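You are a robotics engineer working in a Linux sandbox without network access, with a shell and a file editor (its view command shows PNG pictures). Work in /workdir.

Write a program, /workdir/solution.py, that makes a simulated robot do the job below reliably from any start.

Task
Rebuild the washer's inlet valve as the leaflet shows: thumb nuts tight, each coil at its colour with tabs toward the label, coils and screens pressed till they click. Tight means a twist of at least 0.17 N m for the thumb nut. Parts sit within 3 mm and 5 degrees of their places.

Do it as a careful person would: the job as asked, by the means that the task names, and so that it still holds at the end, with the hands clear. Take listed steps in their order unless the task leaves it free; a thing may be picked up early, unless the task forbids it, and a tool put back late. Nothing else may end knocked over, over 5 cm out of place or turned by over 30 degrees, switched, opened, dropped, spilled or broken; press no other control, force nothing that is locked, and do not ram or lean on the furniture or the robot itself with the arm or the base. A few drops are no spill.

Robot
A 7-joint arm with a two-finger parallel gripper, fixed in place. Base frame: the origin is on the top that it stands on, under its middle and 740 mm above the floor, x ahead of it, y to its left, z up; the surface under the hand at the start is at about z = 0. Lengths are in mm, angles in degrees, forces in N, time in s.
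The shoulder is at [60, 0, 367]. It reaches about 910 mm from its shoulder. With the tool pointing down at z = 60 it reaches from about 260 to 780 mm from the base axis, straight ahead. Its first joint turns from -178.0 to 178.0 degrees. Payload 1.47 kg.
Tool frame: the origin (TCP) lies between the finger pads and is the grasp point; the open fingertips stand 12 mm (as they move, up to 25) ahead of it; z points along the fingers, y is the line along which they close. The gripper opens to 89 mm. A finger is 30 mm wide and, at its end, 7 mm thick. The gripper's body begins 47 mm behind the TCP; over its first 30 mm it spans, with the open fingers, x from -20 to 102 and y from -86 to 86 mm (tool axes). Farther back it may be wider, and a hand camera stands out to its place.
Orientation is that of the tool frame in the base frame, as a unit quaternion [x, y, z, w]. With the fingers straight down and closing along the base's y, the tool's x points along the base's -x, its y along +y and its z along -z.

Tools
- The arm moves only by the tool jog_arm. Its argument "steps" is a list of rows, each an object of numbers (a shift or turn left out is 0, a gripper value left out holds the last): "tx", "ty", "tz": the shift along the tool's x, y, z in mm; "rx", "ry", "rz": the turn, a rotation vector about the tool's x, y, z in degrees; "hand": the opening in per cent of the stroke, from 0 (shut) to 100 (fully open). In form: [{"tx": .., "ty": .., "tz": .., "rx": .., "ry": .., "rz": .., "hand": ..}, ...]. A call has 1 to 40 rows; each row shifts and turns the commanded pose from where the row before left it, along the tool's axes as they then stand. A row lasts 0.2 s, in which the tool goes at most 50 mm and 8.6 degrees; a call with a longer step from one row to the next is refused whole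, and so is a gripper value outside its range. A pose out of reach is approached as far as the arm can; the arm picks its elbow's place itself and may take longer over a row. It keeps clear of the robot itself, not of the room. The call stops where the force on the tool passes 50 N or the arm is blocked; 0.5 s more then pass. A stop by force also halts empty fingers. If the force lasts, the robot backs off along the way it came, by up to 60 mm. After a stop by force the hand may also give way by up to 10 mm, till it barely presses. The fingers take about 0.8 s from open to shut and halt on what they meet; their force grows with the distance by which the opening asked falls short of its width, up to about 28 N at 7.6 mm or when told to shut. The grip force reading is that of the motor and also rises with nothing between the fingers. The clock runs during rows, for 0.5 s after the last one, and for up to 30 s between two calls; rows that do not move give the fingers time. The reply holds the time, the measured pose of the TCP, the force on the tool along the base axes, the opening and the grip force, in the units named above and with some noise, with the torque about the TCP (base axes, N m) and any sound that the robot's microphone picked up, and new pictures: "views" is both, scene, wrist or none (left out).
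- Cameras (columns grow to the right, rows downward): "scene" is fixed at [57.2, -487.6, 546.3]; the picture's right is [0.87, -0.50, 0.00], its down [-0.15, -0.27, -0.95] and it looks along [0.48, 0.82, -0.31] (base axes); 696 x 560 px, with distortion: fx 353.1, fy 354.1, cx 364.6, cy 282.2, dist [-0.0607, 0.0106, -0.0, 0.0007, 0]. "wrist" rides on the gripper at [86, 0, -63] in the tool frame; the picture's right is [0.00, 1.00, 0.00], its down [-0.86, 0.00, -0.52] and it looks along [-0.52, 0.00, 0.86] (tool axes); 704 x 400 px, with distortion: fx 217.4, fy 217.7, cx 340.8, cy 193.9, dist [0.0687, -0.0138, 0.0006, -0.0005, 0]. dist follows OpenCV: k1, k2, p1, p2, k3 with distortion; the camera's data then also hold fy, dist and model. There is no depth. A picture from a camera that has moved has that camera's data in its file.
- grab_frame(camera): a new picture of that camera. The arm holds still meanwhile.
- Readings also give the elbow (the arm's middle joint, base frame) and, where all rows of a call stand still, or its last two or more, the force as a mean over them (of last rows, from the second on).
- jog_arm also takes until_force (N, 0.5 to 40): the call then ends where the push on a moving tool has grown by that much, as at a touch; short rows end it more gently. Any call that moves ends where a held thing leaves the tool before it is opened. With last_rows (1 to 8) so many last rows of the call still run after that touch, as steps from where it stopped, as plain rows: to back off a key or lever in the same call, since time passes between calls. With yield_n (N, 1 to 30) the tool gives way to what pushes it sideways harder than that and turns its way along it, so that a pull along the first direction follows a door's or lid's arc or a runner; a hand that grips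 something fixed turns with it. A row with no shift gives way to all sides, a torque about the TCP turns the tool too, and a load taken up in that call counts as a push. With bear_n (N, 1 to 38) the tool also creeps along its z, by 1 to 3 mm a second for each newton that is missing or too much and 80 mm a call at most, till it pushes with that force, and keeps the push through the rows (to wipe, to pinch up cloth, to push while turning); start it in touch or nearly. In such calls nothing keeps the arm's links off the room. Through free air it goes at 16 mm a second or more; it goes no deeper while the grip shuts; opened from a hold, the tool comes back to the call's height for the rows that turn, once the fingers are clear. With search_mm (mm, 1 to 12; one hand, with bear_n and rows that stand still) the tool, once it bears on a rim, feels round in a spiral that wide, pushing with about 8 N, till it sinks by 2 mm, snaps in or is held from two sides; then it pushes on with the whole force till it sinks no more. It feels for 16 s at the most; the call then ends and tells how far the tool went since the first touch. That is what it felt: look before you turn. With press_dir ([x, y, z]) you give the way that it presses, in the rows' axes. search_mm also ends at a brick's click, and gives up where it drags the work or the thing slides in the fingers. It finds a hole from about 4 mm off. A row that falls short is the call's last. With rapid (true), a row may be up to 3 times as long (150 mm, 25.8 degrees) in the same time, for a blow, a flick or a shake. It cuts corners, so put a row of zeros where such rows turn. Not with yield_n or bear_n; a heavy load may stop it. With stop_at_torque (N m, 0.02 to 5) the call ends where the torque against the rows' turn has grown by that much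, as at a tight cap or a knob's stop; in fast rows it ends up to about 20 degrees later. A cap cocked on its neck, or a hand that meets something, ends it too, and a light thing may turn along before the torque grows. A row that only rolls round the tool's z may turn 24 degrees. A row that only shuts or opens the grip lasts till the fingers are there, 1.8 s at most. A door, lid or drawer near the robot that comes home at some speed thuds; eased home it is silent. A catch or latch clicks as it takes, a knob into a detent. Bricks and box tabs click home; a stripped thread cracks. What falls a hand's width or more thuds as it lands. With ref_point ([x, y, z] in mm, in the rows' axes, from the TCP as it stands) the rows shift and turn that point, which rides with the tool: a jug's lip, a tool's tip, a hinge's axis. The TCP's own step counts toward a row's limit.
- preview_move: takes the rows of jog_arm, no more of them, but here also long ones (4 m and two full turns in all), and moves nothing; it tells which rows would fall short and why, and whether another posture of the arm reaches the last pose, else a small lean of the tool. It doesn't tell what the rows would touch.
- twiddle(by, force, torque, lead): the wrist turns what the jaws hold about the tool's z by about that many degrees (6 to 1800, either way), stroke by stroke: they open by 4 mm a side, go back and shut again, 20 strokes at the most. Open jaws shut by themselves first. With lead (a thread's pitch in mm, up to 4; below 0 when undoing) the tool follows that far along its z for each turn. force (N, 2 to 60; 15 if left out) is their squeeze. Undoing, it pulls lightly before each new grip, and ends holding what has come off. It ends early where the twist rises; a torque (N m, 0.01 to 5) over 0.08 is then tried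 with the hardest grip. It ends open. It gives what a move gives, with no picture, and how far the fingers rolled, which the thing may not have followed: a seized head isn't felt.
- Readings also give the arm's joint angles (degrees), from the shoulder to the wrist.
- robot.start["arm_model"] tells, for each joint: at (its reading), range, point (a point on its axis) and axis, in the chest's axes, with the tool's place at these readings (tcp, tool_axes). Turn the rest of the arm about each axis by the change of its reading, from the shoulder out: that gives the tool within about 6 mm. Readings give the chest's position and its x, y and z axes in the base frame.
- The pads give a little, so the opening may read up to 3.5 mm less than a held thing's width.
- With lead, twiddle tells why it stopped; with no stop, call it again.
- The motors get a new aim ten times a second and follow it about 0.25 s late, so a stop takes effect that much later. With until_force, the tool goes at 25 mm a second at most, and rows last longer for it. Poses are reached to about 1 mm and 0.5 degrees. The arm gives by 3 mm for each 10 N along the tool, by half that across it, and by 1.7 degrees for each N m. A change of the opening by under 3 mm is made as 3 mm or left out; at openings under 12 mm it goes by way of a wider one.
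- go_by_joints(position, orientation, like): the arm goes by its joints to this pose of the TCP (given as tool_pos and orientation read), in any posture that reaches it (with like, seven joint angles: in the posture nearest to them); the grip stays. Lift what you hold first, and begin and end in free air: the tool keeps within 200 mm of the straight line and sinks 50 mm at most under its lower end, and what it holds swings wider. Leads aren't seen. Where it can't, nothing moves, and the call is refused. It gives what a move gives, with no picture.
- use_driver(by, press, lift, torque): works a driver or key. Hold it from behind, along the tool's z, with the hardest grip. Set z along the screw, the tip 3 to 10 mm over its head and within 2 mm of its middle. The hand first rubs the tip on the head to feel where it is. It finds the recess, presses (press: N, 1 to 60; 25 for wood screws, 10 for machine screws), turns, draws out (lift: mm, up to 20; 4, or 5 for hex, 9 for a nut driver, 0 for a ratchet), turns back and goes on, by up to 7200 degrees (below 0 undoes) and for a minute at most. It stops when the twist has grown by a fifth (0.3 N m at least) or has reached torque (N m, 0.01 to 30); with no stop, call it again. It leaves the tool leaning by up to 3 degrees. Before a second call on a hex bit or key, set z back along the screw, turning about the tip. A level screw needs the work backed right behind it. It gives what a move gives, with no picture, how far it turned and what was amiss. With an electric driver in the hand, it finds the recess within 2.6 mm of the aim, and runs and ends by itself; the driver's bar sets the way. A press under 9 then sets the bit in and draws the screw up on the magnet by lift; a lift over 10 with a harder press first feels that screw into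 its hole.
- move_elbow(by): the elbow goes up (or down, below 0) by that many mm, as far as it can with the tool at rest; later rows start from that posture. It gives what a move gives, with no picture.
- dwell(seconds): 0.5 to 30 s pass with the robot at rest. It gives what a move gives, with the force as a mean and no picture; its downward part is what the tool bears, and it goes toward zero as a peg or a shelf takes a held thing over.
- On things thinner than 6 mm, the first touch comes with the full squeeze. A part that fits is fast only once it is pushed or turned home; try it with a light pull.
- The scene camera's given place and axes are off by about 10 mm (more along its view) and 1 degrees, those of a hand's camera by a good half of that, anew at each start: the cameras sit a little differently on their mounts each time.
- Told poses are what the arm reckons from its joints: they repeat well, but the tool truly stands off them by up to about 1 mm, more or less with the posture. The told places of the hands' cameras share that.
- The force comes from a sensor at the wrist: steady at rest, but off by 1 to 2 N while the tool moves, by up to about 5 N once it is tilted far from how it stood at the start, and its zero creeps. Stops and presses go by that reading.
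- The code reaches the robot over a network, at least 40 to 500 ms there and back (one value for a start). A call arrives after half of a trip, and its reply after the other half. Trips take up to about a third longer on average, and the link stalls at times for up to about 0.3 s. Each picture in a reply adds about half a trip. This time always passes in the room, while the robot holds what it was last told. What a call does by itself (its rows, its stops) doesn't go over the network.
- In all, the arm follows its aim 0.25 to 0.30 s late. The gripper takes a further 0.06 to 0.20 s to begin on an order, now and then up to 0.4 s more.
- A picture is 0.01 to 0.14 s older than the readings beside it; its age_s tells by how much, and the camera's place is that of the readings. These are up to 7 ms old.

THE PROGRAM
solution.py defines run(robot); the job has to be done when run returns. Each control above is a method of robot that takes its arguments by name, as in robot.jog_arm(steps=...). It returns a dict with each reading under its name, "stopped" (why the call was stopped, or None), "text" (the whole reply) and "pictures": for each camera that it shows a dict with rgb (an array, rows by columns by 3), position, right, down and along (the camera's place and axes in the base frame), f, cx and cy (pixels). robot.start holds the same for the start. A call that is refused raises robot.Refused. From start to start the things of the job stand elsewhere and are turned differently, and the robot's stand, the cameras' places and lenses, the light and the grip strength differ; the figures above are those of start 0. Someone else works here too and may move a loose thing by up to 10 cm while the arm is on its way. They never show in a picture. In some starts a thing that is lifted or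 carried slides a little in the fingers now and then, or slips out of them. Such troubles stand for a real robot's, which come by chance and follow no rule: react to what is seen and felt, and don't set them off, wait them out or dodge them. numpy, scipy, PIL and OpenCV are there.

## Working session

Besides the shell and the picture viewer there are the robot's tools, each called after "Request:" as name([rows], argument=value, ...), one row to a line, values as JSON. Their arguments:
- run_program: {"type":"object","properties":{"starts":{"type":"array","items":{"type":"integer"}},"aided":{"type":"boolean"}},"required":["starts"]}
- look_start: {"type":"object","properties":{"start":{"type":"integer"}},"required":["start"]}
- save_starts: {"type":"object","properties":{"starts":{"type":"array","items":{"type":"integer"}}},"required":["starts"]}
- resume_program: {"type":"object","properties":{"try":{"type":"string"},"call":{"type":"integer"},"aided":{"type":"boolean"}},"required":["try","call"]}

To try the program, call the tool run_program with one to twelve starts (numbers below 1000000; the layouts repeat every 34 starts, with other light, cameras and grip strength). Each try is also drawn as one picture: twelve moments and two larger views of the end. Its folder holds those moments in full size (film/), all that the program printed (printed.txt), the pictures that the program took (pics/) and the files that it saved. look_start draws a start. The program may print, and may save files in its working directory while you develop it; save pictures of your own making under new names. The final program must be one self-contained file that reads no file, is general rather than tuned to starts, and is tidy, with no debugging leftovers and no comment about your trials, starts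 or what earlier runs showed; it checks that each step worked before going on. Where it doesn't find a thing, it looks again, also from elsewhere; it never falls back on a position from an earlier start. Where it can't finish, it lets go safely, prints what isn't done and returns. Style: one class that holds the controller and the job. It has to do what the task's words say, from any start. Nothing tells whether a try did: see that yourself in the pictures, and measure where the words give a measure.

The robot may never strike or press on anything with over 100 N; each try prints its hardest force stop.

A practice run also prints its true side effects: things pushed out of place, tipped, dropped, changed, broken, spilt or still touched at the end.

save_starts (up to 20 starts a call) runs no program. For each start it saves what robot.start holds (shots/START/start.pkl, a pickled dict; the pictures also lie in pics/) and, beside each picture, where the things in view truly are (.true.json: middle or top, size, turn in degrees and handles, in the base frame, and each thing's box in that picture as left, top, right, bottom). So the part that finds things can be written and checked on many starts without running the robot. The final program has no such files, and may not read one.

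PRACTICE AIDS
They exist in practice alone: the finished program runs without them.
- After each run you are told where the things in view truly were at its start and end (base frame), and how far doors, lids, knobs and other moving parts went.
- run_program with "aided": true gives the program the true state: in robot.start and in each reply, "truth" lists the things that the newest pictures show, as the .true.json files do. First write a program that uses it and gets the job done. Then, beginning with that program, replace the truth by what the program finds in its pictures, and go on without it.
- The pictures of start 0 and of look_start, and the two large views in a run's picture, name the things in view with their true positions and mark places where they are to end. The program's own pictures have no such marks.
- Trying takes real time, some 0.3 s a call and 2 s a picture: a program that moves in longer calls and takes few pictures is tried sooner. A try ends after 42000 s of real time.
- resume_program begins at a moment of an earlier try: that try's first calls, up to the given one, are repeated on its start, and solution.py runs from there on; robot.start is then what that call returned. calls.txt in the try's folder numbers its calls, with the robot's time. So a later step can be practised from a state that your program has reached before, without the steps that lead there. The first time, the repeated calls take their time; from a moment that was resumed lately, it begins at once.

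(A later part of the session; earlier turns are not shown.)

Request:
run_program(starts=[19], aided=true)

```text
start 19: the program ran to its end; ended at 52 s after 38 calls; force stops 0; side effects: none; picture: runs/004_start19/film.png
truly, at the start (base frame, mm): inlet valve body middle [512.0, -87.0, 23.0], turned -160.0 degrees; diaphragm middle [268.0, 72.0, 4.0], turned -40.0 degrees; guide tube middle [303.0, 114.0, 18.0], turned -40.0 degrees; diaphragm middle [310.0, 36.0, 4.0], turned -40.0 degrees; guide tube middle [345.0, 79.0, 18.0], turned -40.0 degrees; diaphragm middle [352.0, 1.0, 4.0], turned -40.0 degrees; guide tube middle [388.0, 43.0, 18.0], turned -40.0 degrees; retainer plate middle [758.0, -180.0, 10.0], turned -35.0 degrees; thumb nut middle [698.0, -205.0, 6.0], turned -35.0 degrees; thumb nut middle [755.0, -246.0, 6.0], turned -35.0 degrees; red coil middle [748.0, -308.0, 16.0], turned -35.0 degrees; yellow coil middle [642.0, -233.0, 16.0], turned -35.0 degrees; blue coil middle [695.0, -270.0, 16.0], turned -35.0 degrees; inlet screen middle [358.0, 140.0, 9.0], turned -40.0 degrees; inlet screen middle [404.0, 101.0, 9.0], turned -40.0 degrees; inlet valve leaflet middle [499.0, 274.0, 125.0], turned -36.0 degrees
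truly, at the end (base frame, mm): inlet valve body middle [512.0, -87.0, 23.0], turned -160.0 degrees; retainer plate middle [758.0, -180.0, 10.0], turned -35.0 degrees; thumb nut middle [698.0, -205.0, 6.0], turned -35.0 degrees; thumb nut middle [755.0, -246.0, 6.0], turned -35.0 degrees; red coil middle [748.0, -308.0, 16.0], turned -35.0 degrees; yellow coil middle [642.0, -233.0, 16.0], turned -35.0 degrees; blue coil middle [695.0, -270.0, 16.0], turned -35.0 degrees; coil tray middle [727.0, -225.0, -1.0], turned -35.0 degrees; small red t-shirt middle [785.0, 21.0, 23.0], its own corners (two of the hem, then the upper outer ends) [[797.0, 53.0, 1.0], [775.0, 37.0, -6.0], [682.0, 32.0, -6.0], [879.0, -22.0, -6.0]], the middle of its top edge [770.0, -23.0, -6.0], 22% lying open
  0.29] [-0.05 -0.07 -0.07] None [-0.2, 0.0, 0.2] [113.1, -59.2, -84.4, 138.9, -76.3, 42.0, -158.5]
move [574.  173.  260.7] err [ 0.83  0.16 -0.21] [-0.1  -0.22 -0.06] None [-0.1, 0.2, 0.1] [114.3, -73.7, -86.5, 123.9, -76.7, 53.8, -175.6]
move [353.4 277.7 160.7] err [ 0.74 -0.7   0.39] [-0.05 -0.07 -0.07] None [-0.2, 0.0, 0.4] [118.8, -69.8, -95.0, 154.9, -110.2, 47.8, -129.0]
move [450.4 207.2 160.7] err [-0.34 -0.47 -0.21] [ 0.15 -0.01  0.3 ] None [-0.1, 0.0, 0.2] [109.4, -70.8, -98.7, 145.6, -100.1, 41.6, -152.6]
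move [547.5 136.6 160.7] err [-1.22  0.87  0.39] [ 0.02  0.24 -0.2 ] None [-0.1, 0.2, 0.3] [107.6, -80.0, -98.3, 131.2, -90.3, 47.4, -175.1]
move [522.8 105.1 221.1] err [ 22.41  30.76 -57.1 ] [-0.1  -0.05  0.03] None [-0.1, 0.2, 0.1] [107.2, -78.8, -98.2, 131.5, -89.3, 46.7, -175.4]
move [495.2 -82.5 138.2] err [ 0.27 -0.29  0.5 ] [ 0.31 -0.27  0.06] None [-0.1, 0.3, 0.2] [93.5, -61.9, -98.4, 128.5, -72.2, 66.8, -128.6]
move [545.1 -95.9  95.6] err [ 0.11  0.07 -0.43] [-0.35  0.35 -0.23] None [0.1, 0.4, 0.6] [121.0, -72.7, -110.9, 89.2, -55.4, 90.4, -144.1]
move [511.4 -90.3 104. ] err [-0.72 -0.54  0.54] [-0.19 -0.31  0.14] None [-0.1, 0.5, 0.0] [102.9, -51.4, -112.7, 125.6, -65.6, 52.6, -47.6]
move [510.7 -90.8 164.5] err [0.2 0.1 0.3] [-0.16  0.01 -0.16] None [0.1, 0.0, 0.0] [96.7, -46.9, -102.8, 126.0, -57.8, 57.7, -51.8]
move [328.2  83.5 123.2] err [-0.03  0.11  1.2 ] [ 0.17  0.44 -0.07] None [0.0, 0.1, 0.1] [91.5, -52.8, -88.1, 160.3, -73.5, 56.2, -97.9]
move [378.1  70.1  80.6] err [ 0.51  0.07 -0.13] [-0.3  -0.03 -0.12] None [-0.4, 0.4, 0.4] [112.2, -63.5, -108.2, 133.1, -55.1, 68.8, -118.0]
move [344.4  75.7  89. ] err [-0.42  0.06  0.34] [-0.03 -0.32 -0.02] None [-0.2, 0.0, 0.0] [105.2, -31.7, -104.9, 158.0, -69.3, 33.2, -16.4]
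move [344.   75.8 149.3] err [ 0.5  0.3 -0.2] [-0.13  0.34  0.  ] None [-0.2, 0.2, 0.0] [83.4, -37.2, -78.0, 159.9, -56.5, 45.1, -24.9]
move [ 683.2 -205.5  123.2] err [-0.83 -1.69  0.1 ] [0.14 0.21 0.06] None [-0.2, -0.2, 0.0] [125.0, -72.7, -114.0, 71.9, -65.2, 74.2, -155.2]
move [ 733.1 -218.9   80.6] err [-29.09   6.57  25.27] [ -0.2  -14.57   0.31] None [-0.3, -0.1, -0.1] [152.5, -85.9, -118.3, 21.5, -60.7, 94.1, -173.2]
move [ 699.4 -213.3   89. ] err [-0.82 -0.04 -0.66] [-0.09 -0.07 -0.18] None [-0.1, 0.3, 0.2] [130.3, -75.3, -120.1, 65.1, -62.7, 70.4, -73.5]
move [ 698.6 -213.3  148.3] err [-0.3  0.6 -0.6] [ 0.09  0.07 -0.16] None [-0.3, -0.2, -0.7] [129.3, -70.5, -116.9, 65.4, -60.2, 75.6, -74.3]
```

```bash
cd /workdir/runs/004_start19 && ls . pics film && head -c 7000 printed.txt && cat calls.txt | cut -c1-200 | head -20
```

```text
.:
calls.txt
film
film.png
leaf0.pkl
leaf1.pkl
leaf2.pkl
leaf3.pkl
leaf4.pkl
leaf5.pkl
leaf6.pkl
pics
printed.txt
solution.py
trayA0.pkl
trayA1.pkl
trayA2.pkl
trayB0.pkl
trayB1.pkl
trayB2.pkl
valve0.pkl
valve1.pkl
valve2.pkl

film:
00_0s.png
01_5s.png
02_11s.png
03_16s.png
04_22s.png
05_27s.png
06_27s.png
07_32s.png
08_37s.png
09_42s.png
10_48s.png
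11_52s.png

pics:
000_scene.json
000_scene.png
000_wrist.json
000_wrist.png
005_wrist.json
005_wrist.png
007_wrist.json
007_wrist.png
010_wrist.json
010_wrist.png
012_wrist.json
012_wrist.png
015_wrist.json
015_wrist.png
017_wrist.json
017_wrist.png
019_wrist.json
019_wrist.png
023_wrist.json
023_wrist.png
026_wrist.json
026_wrist.png
028_wrist.json
028_wrist.png
032_wrist.json
032_wrist.png
035_wrist.json
035_wrist.png
037_wrist.json
037_wrist.png
041_wrist.json
041_wrist.png
043_wrist.json
043_wrist.png
046_wrist.json
046_wrist.png
['Refused', 'start']
[{'name': 'inlet valve body', 'centre': [512.0, -87.0, 23.0], 'size': [200.0, 134.0, 61.0], 'yaw': -160.0, 'tilt': 0, 'foot_top_z': [-7.0, 54.0]}, {'name': 'diaphragm', 'centre': [268.0, 72.0, 4.0], 'size': [24.0, 24.0, 13.0], 'yaw': -40.0, 'tilt': 0, 'foot_top_z': [-2.0, 11.0]}, {'name': 'guide tube', 'centre': [303.0, 114.0, 18.0], 'size': [25.0, 24.0, 40.0], 'yaw': -40.0, 'tilt': 0, 'foot_top_z': [-2.0, 38.0]}, {'name': 'diaphragm', 'centre': [310.0, 36.0, 4.0], 'size': [24.0, 24.0, 13.0], 'yaw': -40.0, 'tilt': 0, 'foot_top_z': [-2.0, 11.0]}, {'name': 'guide tube', 'centre': [345.0, 79.0, 18.0], 'size': [25.0, 24.0, 40.0], 'yaw': -40.0, 'tilt': 0, 'foot_top_z': [-2.0, 38.0]}, {'name': 'diaphragm', 'centre': [352.0, 1.0, 4.0], 'size': [24.0, 24.0, 13.0], 'yaw': -40.0, 'tilt': 0, 'foot_top_z': [-2.0, 11.0]}, {'name': 'guide tube', 'centre': [388.0, 43.0, 18.0], 'size': [25.0, 24.0, 40.0], 'yaw': -40.0, 'tilt': 0, 'foot_top_z': [-2.0, 38.0]}, {'name': 'retainer plate', 'centre': [758.0, -180.0, 10.0], 'size': [186.0, 34.0, 8.0], 'yaw': -35.0, 'tilt': 0, 'foot_top_z': [6.0, 14.0]}, {'name': 'thumb nut', 'centre': [698.0, -205.0, 6.0], 'size': [23.0, 22.0, 17.0], 'yaw': -35.0, 'tilt': 0, 'foot_top_z': [-2.0, 15.0]}, {'name':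 'thumb nut', 'centre': [755.0, -246.0, 6.0], 'size': [23.0, 22.0, 17.0], 'yaw': -35.0, 'tilt': 0, 'foot_top_z': [-2.0, 15.0]}, {'name': 'red coil', 'centre': [748.0, -308.0, 16.0], 'size': [27.0, 28.0, 36.0], 'yaw': -35.0, 'tilt': 0, 'foot_top_z': [-2.0, 34.0]}, {'name': 'yellow coil', 'centre': [642.0, -233.0, 16.0], 'size': [27.0, 28.0, 36.0], 'yaw': -35.0, 'tilt': 0, 'foot_top_z': [-2.0, 34.0]}, {'name': 'blue coil', 'centre': [695.0, -270.0, 16.0], 'size': [27.0, 28.0, 36.0], 'yaw': -35.0, 'tilt': 0, 'foot_top_z': [-2.0, 34.0]}, {'name': 'inlet screen', 'centre': [358.0, 140.0, 9.0], 'size': [25.0, 24.0, 23.0], 'yaw': -40.0, 'tilt': 0, 'foot_top_z': [-2.0, 21.0]}, {'name': 'inlet screen', 'centre': [404.0, 101.0, 9.0], 'size': [25.0, 24.0, 23.0], 'yaw': -40.0, 'tilt': 0, 'foot_top_z': [-2.0, 21.0]}, {'name': 'inlet valve leaflet', 'centre': [499.0, 274.0, 125.0], 'size': [420.0, 193.0, 265.0], 'yaw': -36.0, 'tilt': 0, 'foot_top_z': [-7.0, 258.0]}]
move [482.8 228.2 338.8] err [ 0.1 -0.7 -0.3] [0. 0. 0.] None [0.0, 0.1, -0.2] [4.8, 1.8, 23.8, 113.2, -0.7, 65.2, -151.1]
time_s: 1.1
tool_pos: [482.9, 227.5, 338.5]
orientation: [0.0, 1.0, 0.0, 0.0]
force: [0.0, 0.1, -0.2]
wrist_torque: [-0.02, -0.01, 0.0]
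gripper_width: 88.7
finger_force: 0.0
joint angles: [4.8, 1.8, 23.8, 113.2, -0.7, 65.2, -151.1]
elbow: [114.9, 25.9, 658.1]
joints allow a turn about the tool's z of: [320.0, -20.0]
chest position: [0.0, 0.1, 367.1]
chest axes: [[1.0, 0.0, 0.0], [0.0, 1.0, 0.0], [0.0, 0.0, 1.0]]
move [406.9 147.3 338.5] err [-0.41  0.45  0.1 ] [-0.23 -0.08  0.24] None [-0.1, 0.1, 0.0] [81.3, -69.5, -58.4, 152.2, -55.3, 55.2, -175.4]
move [406.9 147.3 239. ] err [-0.31 -0.65 -0.2 ] [ 0.14 -0.11  0.04] None [0.0, 0.0, 0.1] [83.3, -68.3, -78.5, 158.3, -76.7, 44.2, -169.8]
dict_keys(['stopped', 'text', 'taken', 'truth', 'pictures']) taken
move [379.8 314.1 260.7] err [ 1.09 -0.21 -0.81] [ 0.28  0.27 -0.21] None [-0.1, 0.1, 0.2] [119.3, -52.2, -78.2, 146.7, -80.5, 40.6, -137.6]
move [476.9 243.6 260.7] err [-1.19  1.23  0.29] [-0.05 -0.07 -0.07] None [-0.2, 0.0, 0.2] [113.1, -59.2, -84.4, 138.9, -76.3, 42.0, -158.5]
move [574.  173.  260.7] err [ 0.83  0.16 -0.21] [-0.1  -0.22 -0.06] None [-0.1, 0.2, 0.1] [114.3, -73.7, -86.5, 123.9, -76.7, 53.8, -175.6]
move [353.4 277.7 160.7] err [ 0.74 -0.7   0.39] [-0.05 -0.07 -0.07] None [-0.2, 0.0, 0.4] [118.8, -69.8, -95.0, 154.9, -110.2, 47.8, -129.0]
move [450.4 207.2 160.7] err [-0.34 -0.47 -0.21] [ 0.15 -0.01  0.3 ] None [-0.1, 0.0, 0.2] [109.4, -70.8, -98.7, 145.6, -100.1, 41.6, -152.6]
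move [547.5 136.6 160.7] err [-1.22  0.87  0.39] [ 0.02  0.24 -0.2 ] None [-0.1, 0.2, 0.3] [107.6, -80.0, -98.3, 131.2, -90.3, 47.4, -175.1]
move [522.8 105.1 221.1] err [ 22.41  30.76 -57.1 ] [-0.1  -0.05  0.03] None [-0.1, 0.2, 0.1] [107.2, -78.8, -98.2, 131.5, -89.3, 46.7, -175.4]
move [495.2 -82.5 138.2] err [ 0.27 -0.29  0.5 ] [ 0.31 -0.27  0.06] None [-0.1, 0.3, 0.2] [93.5, -61.9, -98.4, 128.5, -72.2, 66.8, -128.6]
move [545.1 -95.9  95.6] err [ 0.11  0.07 -0.43] [-0.35  0.35 -0.23] None [0.1, 0.4, 0.6] [121.0, -72.7, -110.9, 89.2, -55.4, 90.4, -144.1]
move [511.4 -90.3 104. ] err [-0.72 -0.54  0.54] [-0.19 -0.31  0.14] None [-0.1, 0.5, 0.0] [102.9, -51.4, -112.7, 125.6, -65.6, 52.6, -47.6]
move [510.7 -90.8 164.5] err [0.2 0.1 0.3] [-0.16  0.01 -0.16] None [0.1, 0.0, 0.0] [96.7, -46.9, -102.8, 126.0, -57.8, 57.7, -51.8]
move [328.2  83.5 123.2] err [-0.03  0.11  1.2 ] [ 0.17  0.44 -0.07] None [0.0, 0.1, 0.1] [91.5, -52.8, -88.1, 160.3, -73.5, 56.2, -97.9]
move [378.1  70.1  80.6] err [ 0.51  0.07 -0.13] [-0.3  -0.03 -0.12] None [-0.4, 0.4, 0.4] [112.2, -63.5, -108.2, 133.1, -55.1, 68.8, -118.0]
move [344.4  75.7  89. ] err [-0.42  0.06  0.34] [-0.03 -0.32 -0.02] None [-0.2, 0.0, 0.0] [105.2, -31.7, -104.9, 158.0, -69.3, 33.2, -16.4]
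move [344.   75.8 149.3] err [ 0.5  0.3 -0.2] [-0.13  0.34  0.  ] None [-0.2, 0.2, 0.0] [83.4, -37.2, -78.0, 159.9, -56.5, 45.1, -24.9]
move [ 683.2 -205.5  123.2] err [-0.83 -1.69  0.1 ] [0.14 0.21 0.06] None [-0.2, -0.2, 0.0] [125.0, -72.7, -114.0, 71.9, -65.2, 74.2, -155.2]
move [ 733.1 -218.9   80.6] err [-29.09   6.57  25.27] [ -0.2  -14.57   0.31] None [-0.3, -0.1, -0.1] [152.5, -85.9, -118.3, 21.5, -60.7, 94.1, -173.2]
move [ 699.4 -213.3   89. ] err [-0.82 -0.04 -0.66] [-0.09 -0.07 -0.18] None [-0.1, 0.3, 0.2] [130.3, -75.3, -120.1, 65.1, -62.7, 70.4, -73.5]
move [ 698.6 -213.3  148.3] err [-0.3  0.6 -0.6] [ 0.09  0.07 -0.16] None [-0.3, -0.2, -0.7] [129.3, -70.5, -116.9, 65.4, -60.2, 75.6, -74.3]
1 1.1 s jog_arm
2 3.7 s jog_arm
3 5.1 s jog_arm
4 5.4 s grab_frame
5 7.9 s jog_arm
6 8.2 s grab_frame
7 10.6 s jog_arm
8 10.9 s grab_frame
9 12.6 s jog_arm
10 12.9 s grab_frame
11 15.8 s jog_arm
12 16.1 s grab_frame
13 17.6 s jog_arm
14 17.9 s grab_frame
15 20.2 s jog_arm
16 20.5 s grab_frame
17 21.7 s jog_arm
18 25.3 s jog_arm
19 25.5 s grab_frame
20 27.3 s jog_arm
```

View /workdir/runs/004_start19/film.png

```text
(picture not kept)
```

```bash
cd /workdir && cat > dev/mont.py <<'E'
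import sys,pickle,cv2,numpy as np
# usage: mont.py out scale cols rot files...
out,sc,cols,rot=sys.argv[1],float(sys.argv[2]),int(sys.argv[3]),int(sys.argv[4])
ims=[]
for f in sys.argv[5:]:
    crop=None
    if '@' in f: f,c=f.split('@'); crop=list(map(int,c.split(',')))
    im=pickle.load(open(f,'rb'))['rgb'][:,:,::-1] if f.endswith('pkl') else cv2.imread(f)
    if crop: im=im[crop[1]:crop[3],crop[0]:crop[2]]
    if rot: im=im[::-1,::-1]
    ims.append(cv2.resize(np.ascontiguousarray(im),None,fx=sc,fy=sc,interpolation=cv2.INTER_CUBIC if sc>1 else cv2.INTER_AREA))
H=max(i.shape[0] for i in ims);W=max(i.shape[1] for i in ims)
rows=(len(ims)+cols-1)//cols
M=np.zeros((H*rows,W*cols,3),np.uint8)
for k,i in enumerate(ims): M[k//cols*H:k//cols*H+i.shape[0],k%cols*W:k%cols*W+i.shape[1]]=i
cv2.imwrite(out,M)
E
R=runs/004_start19; python3 dev/mont.py tmp/a.png 3 1 1 $R/leaf0.pkl@120,40,580,360; python3 dev/mont.py tmp/b.png 2 2 1 $R/leaf{2,5}.pkl@0,0,704,400; python3 dev/mont.py tmp/b.png 2.4 1 1 $R/leaf{2,5}.pkl
```

```text
(no output)
```

View /workdir/tmp/b.png

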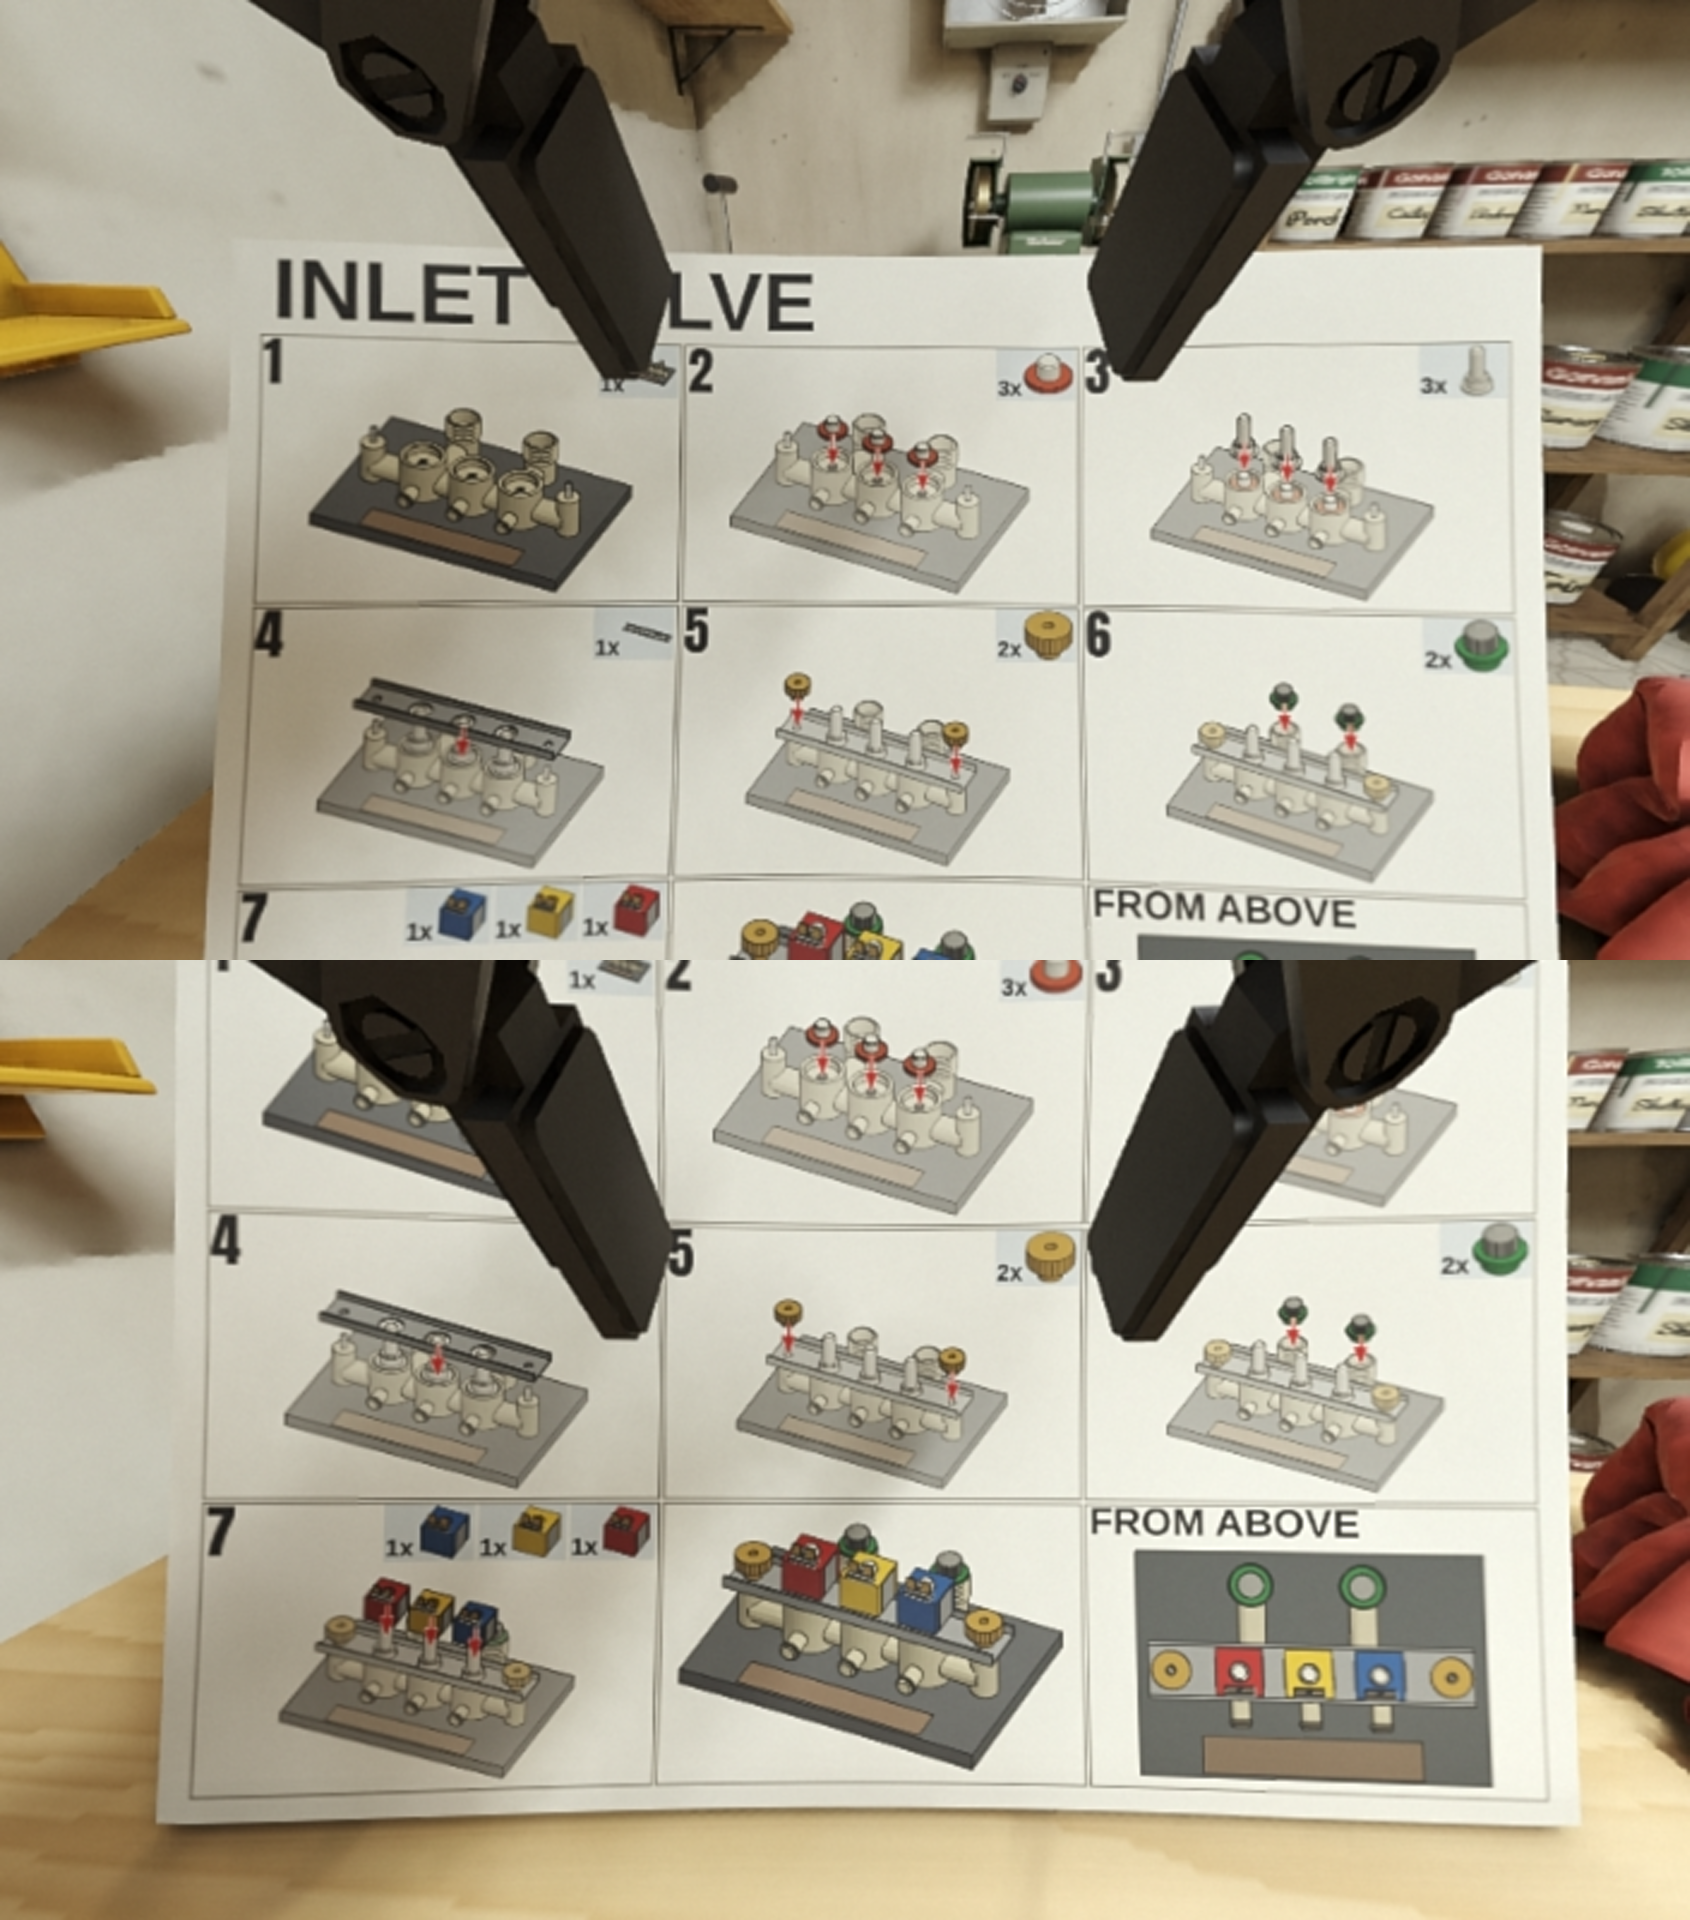

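```bash
cd /workdir && R=runs/004_start19; python3 dev/mont.py tmp/a.png 2.2 2 1 $R/valve{1,2}.pkl@140,30,560,350 $R/trayA{1,2}.pkl@140,30,560,350 $R/trayB{1,2}.pkl@140,30,560,350; python3 - <<'E'
import cv2
im=cv2.imread('/workdir/tmp/a.png'); h=im.shape[0]//3
for i in range(3): cv2.imwrite(f'/workdir/tmp/a{i}.png',im[i*h:(i+1)*h])
E
```

```text
(no output)
```

View /workdir/tmp/a0.png

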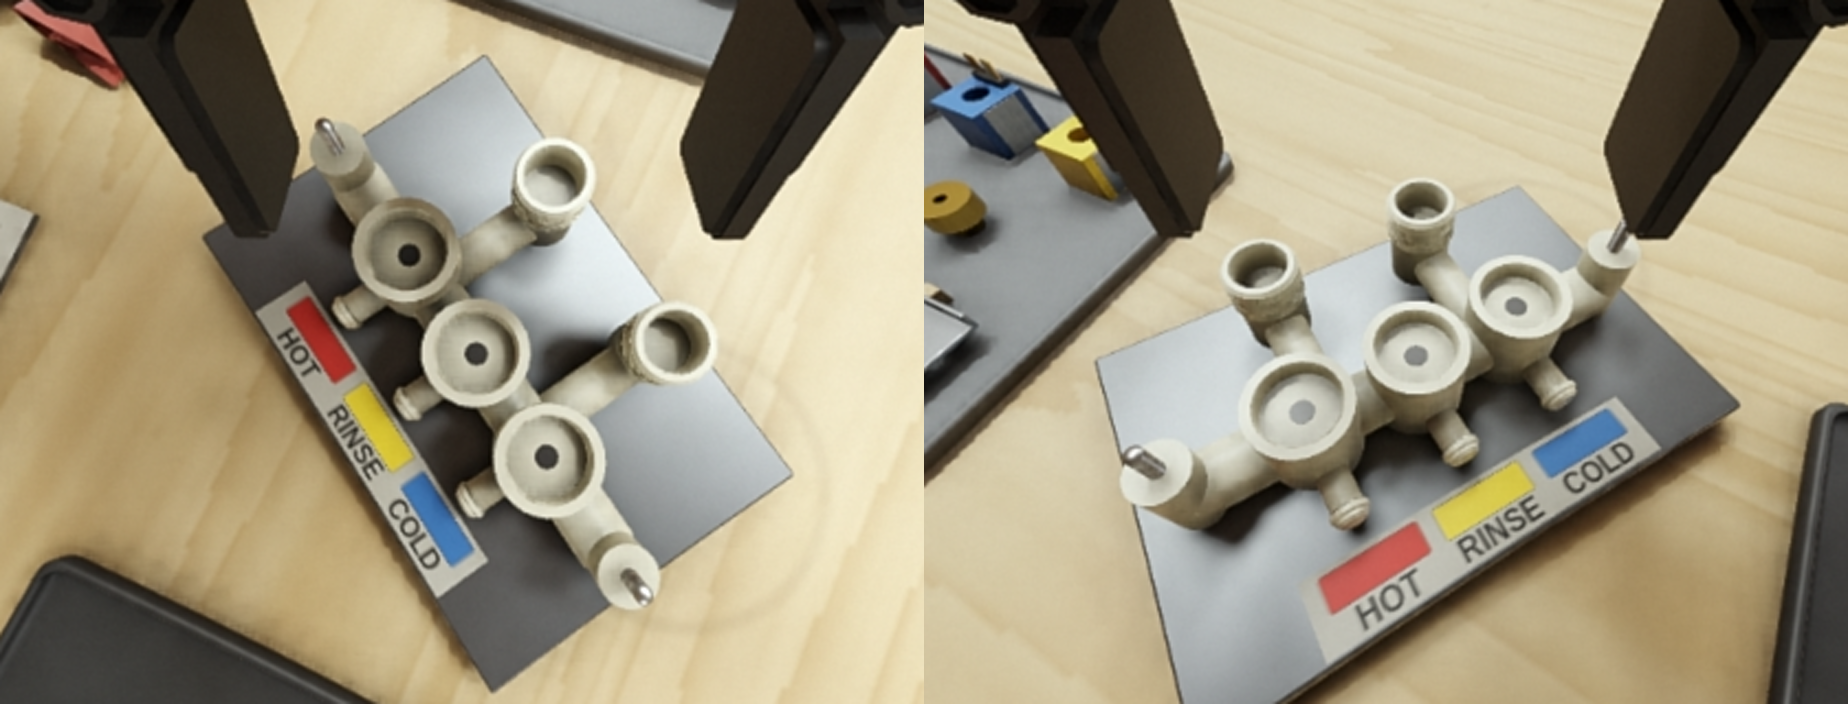

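View /workdir/tmp/a1.png

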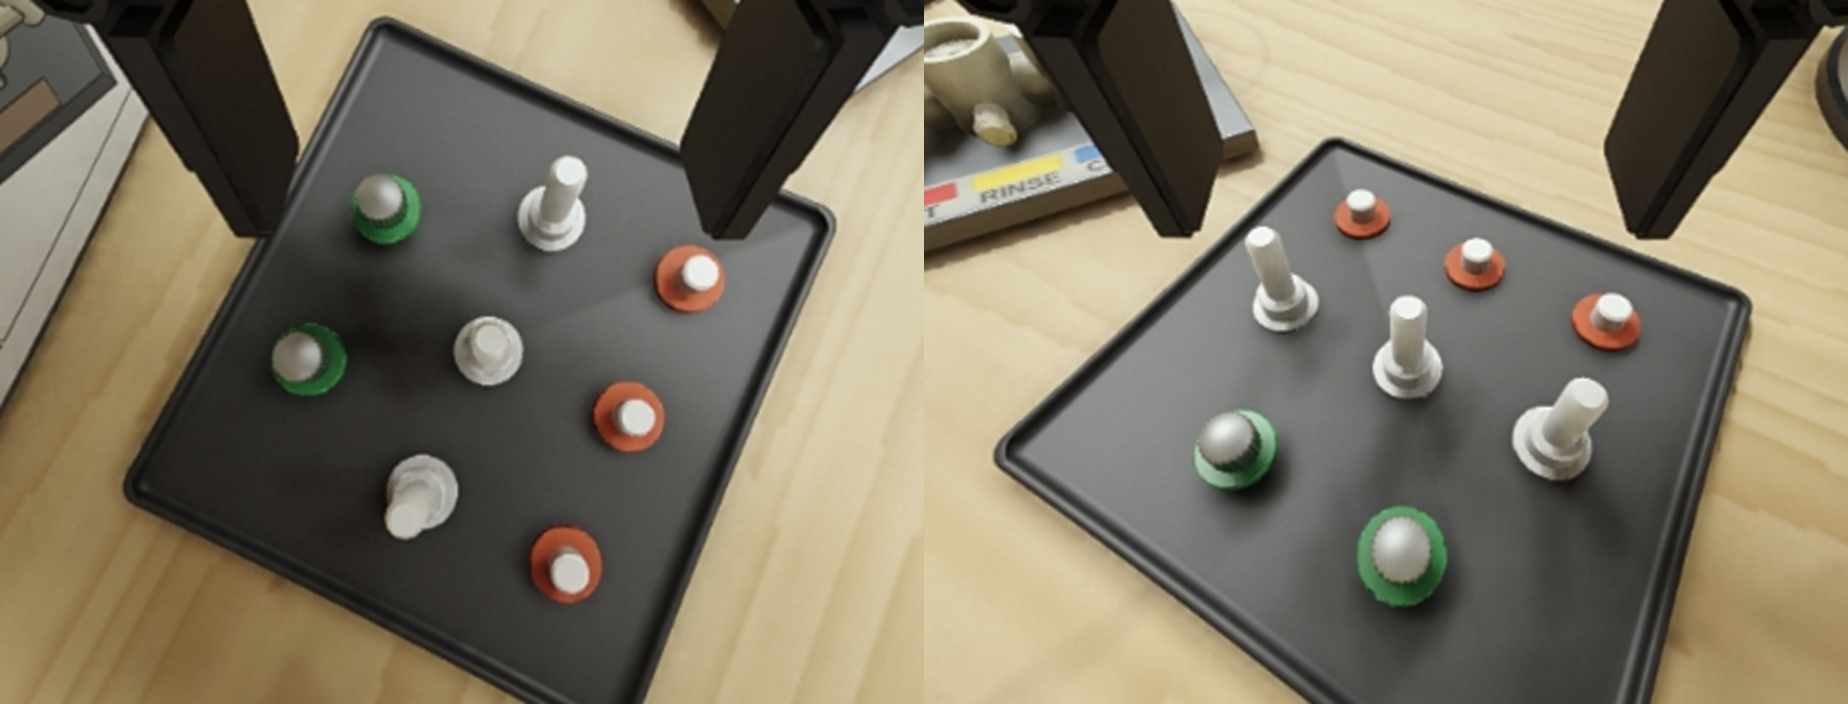

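View /workdir/tmp/a2.png

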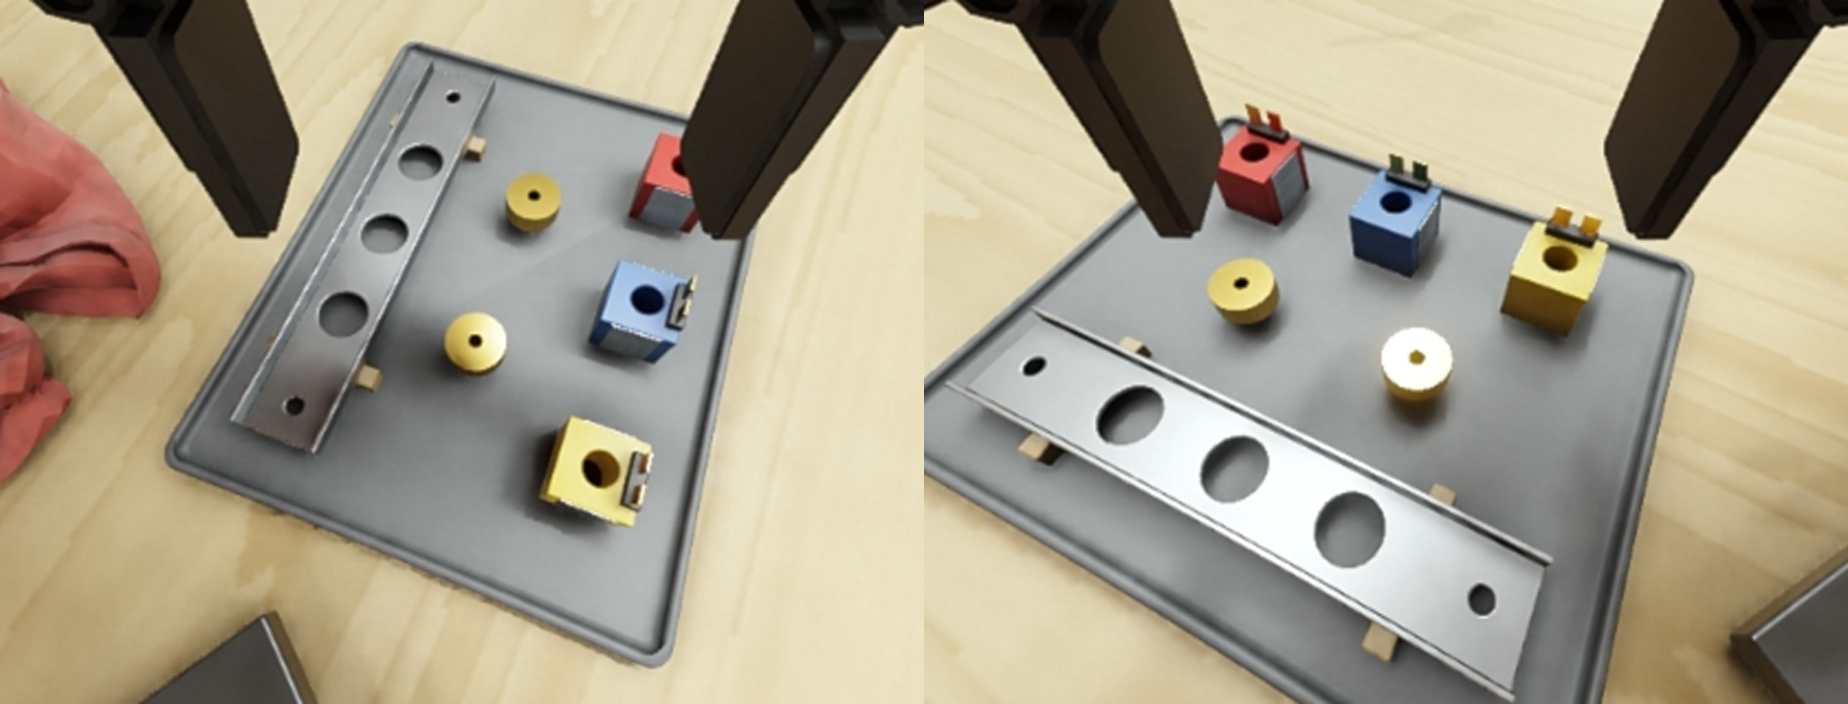

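```bash
cd /workdir && cat > dev/cam.py <<'E'
import numpy as np, cv2
def KD(p): return np.array([[p['f'],0,p['cx']],[0,p['fy'],p['cy']],[0,0,1.]]),np.array(p['dist'],float)
def Rc(p): return np.array([p['right'],p['down'],p['along']],float).T
def proj(p,X):
    X=(np.atleast_2d(X)-p['position'])@Rc(p); K,D=KD(p)
    return cv2.projectPoints(X,np.zeros(3),np.zeros(3),K,D)[0][:,0]
def ray(p,uv):
    K,D=KD(p); n=cv2.undistortPointsIter(np.array(uv,float).reshape(-1,1,2),K,D,None,None,(3,50,1e-9))[:,0]
    return np.c_[n,np.ones(len(n))]@Rc(p).T
def hit(p,uv,z):
    r=ray(p,uv); return p['position']+r*((z-p['position'][2])/r[:,2])[:,None]
def ortho(p,z,x0,x1,y0,y1,res=1.):
    xs,ys=np.meshgrid(np.arange(x0,x1,res),np.arange(y1,y0,-res))
    X=np.c_[xs.ravel(),ys.ravel(),np.full(xs.size,z)]
    uv=proj(p,X).astype(np.float32); c=(X-p['position'])@Rc(p)
    uv[(c[:,2]<1)|(np.hypot(c[:,0],c[:,1])>1.9*c[:,2])]=-10
    return cv2.remap(p['rgb'],uv[:,0].reshape(xs.shape),uv[:,1].reshape(xs.shape),cv2.INTER_CUBIC)
E
python3 - <<'E'
import sys; sys.path.insert(0,'/workdir/dev')
from cam import *; import pickle
ims=[]
for s in (1,3,18,32,14,12,5,13,20):
    p=pickle.load(open(f'/workdir/shots/{s}/start.pkl','rb'))['pictures']['scene']
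    im=ortho(p,100,-250,350,-300,300)
    for g in range(-200,400,100):
        cv2.line(im,(g+250,0),(g+250,600),(0,255,255),1); cv2.line(im,(0,300-g),(600,300-g),(0,255,255),1)
    cv2.putText(im,str(s),(5,25),0,1,(255,255,0),2)
    ims.append(im)
cv2.imwrite('/workdir/tmp/a.png',np.vstack([np.hstack(ims[i*3:i*3+3]) for i in range(3)])[:,:,::-1])
E
```

```text
(no output)
```

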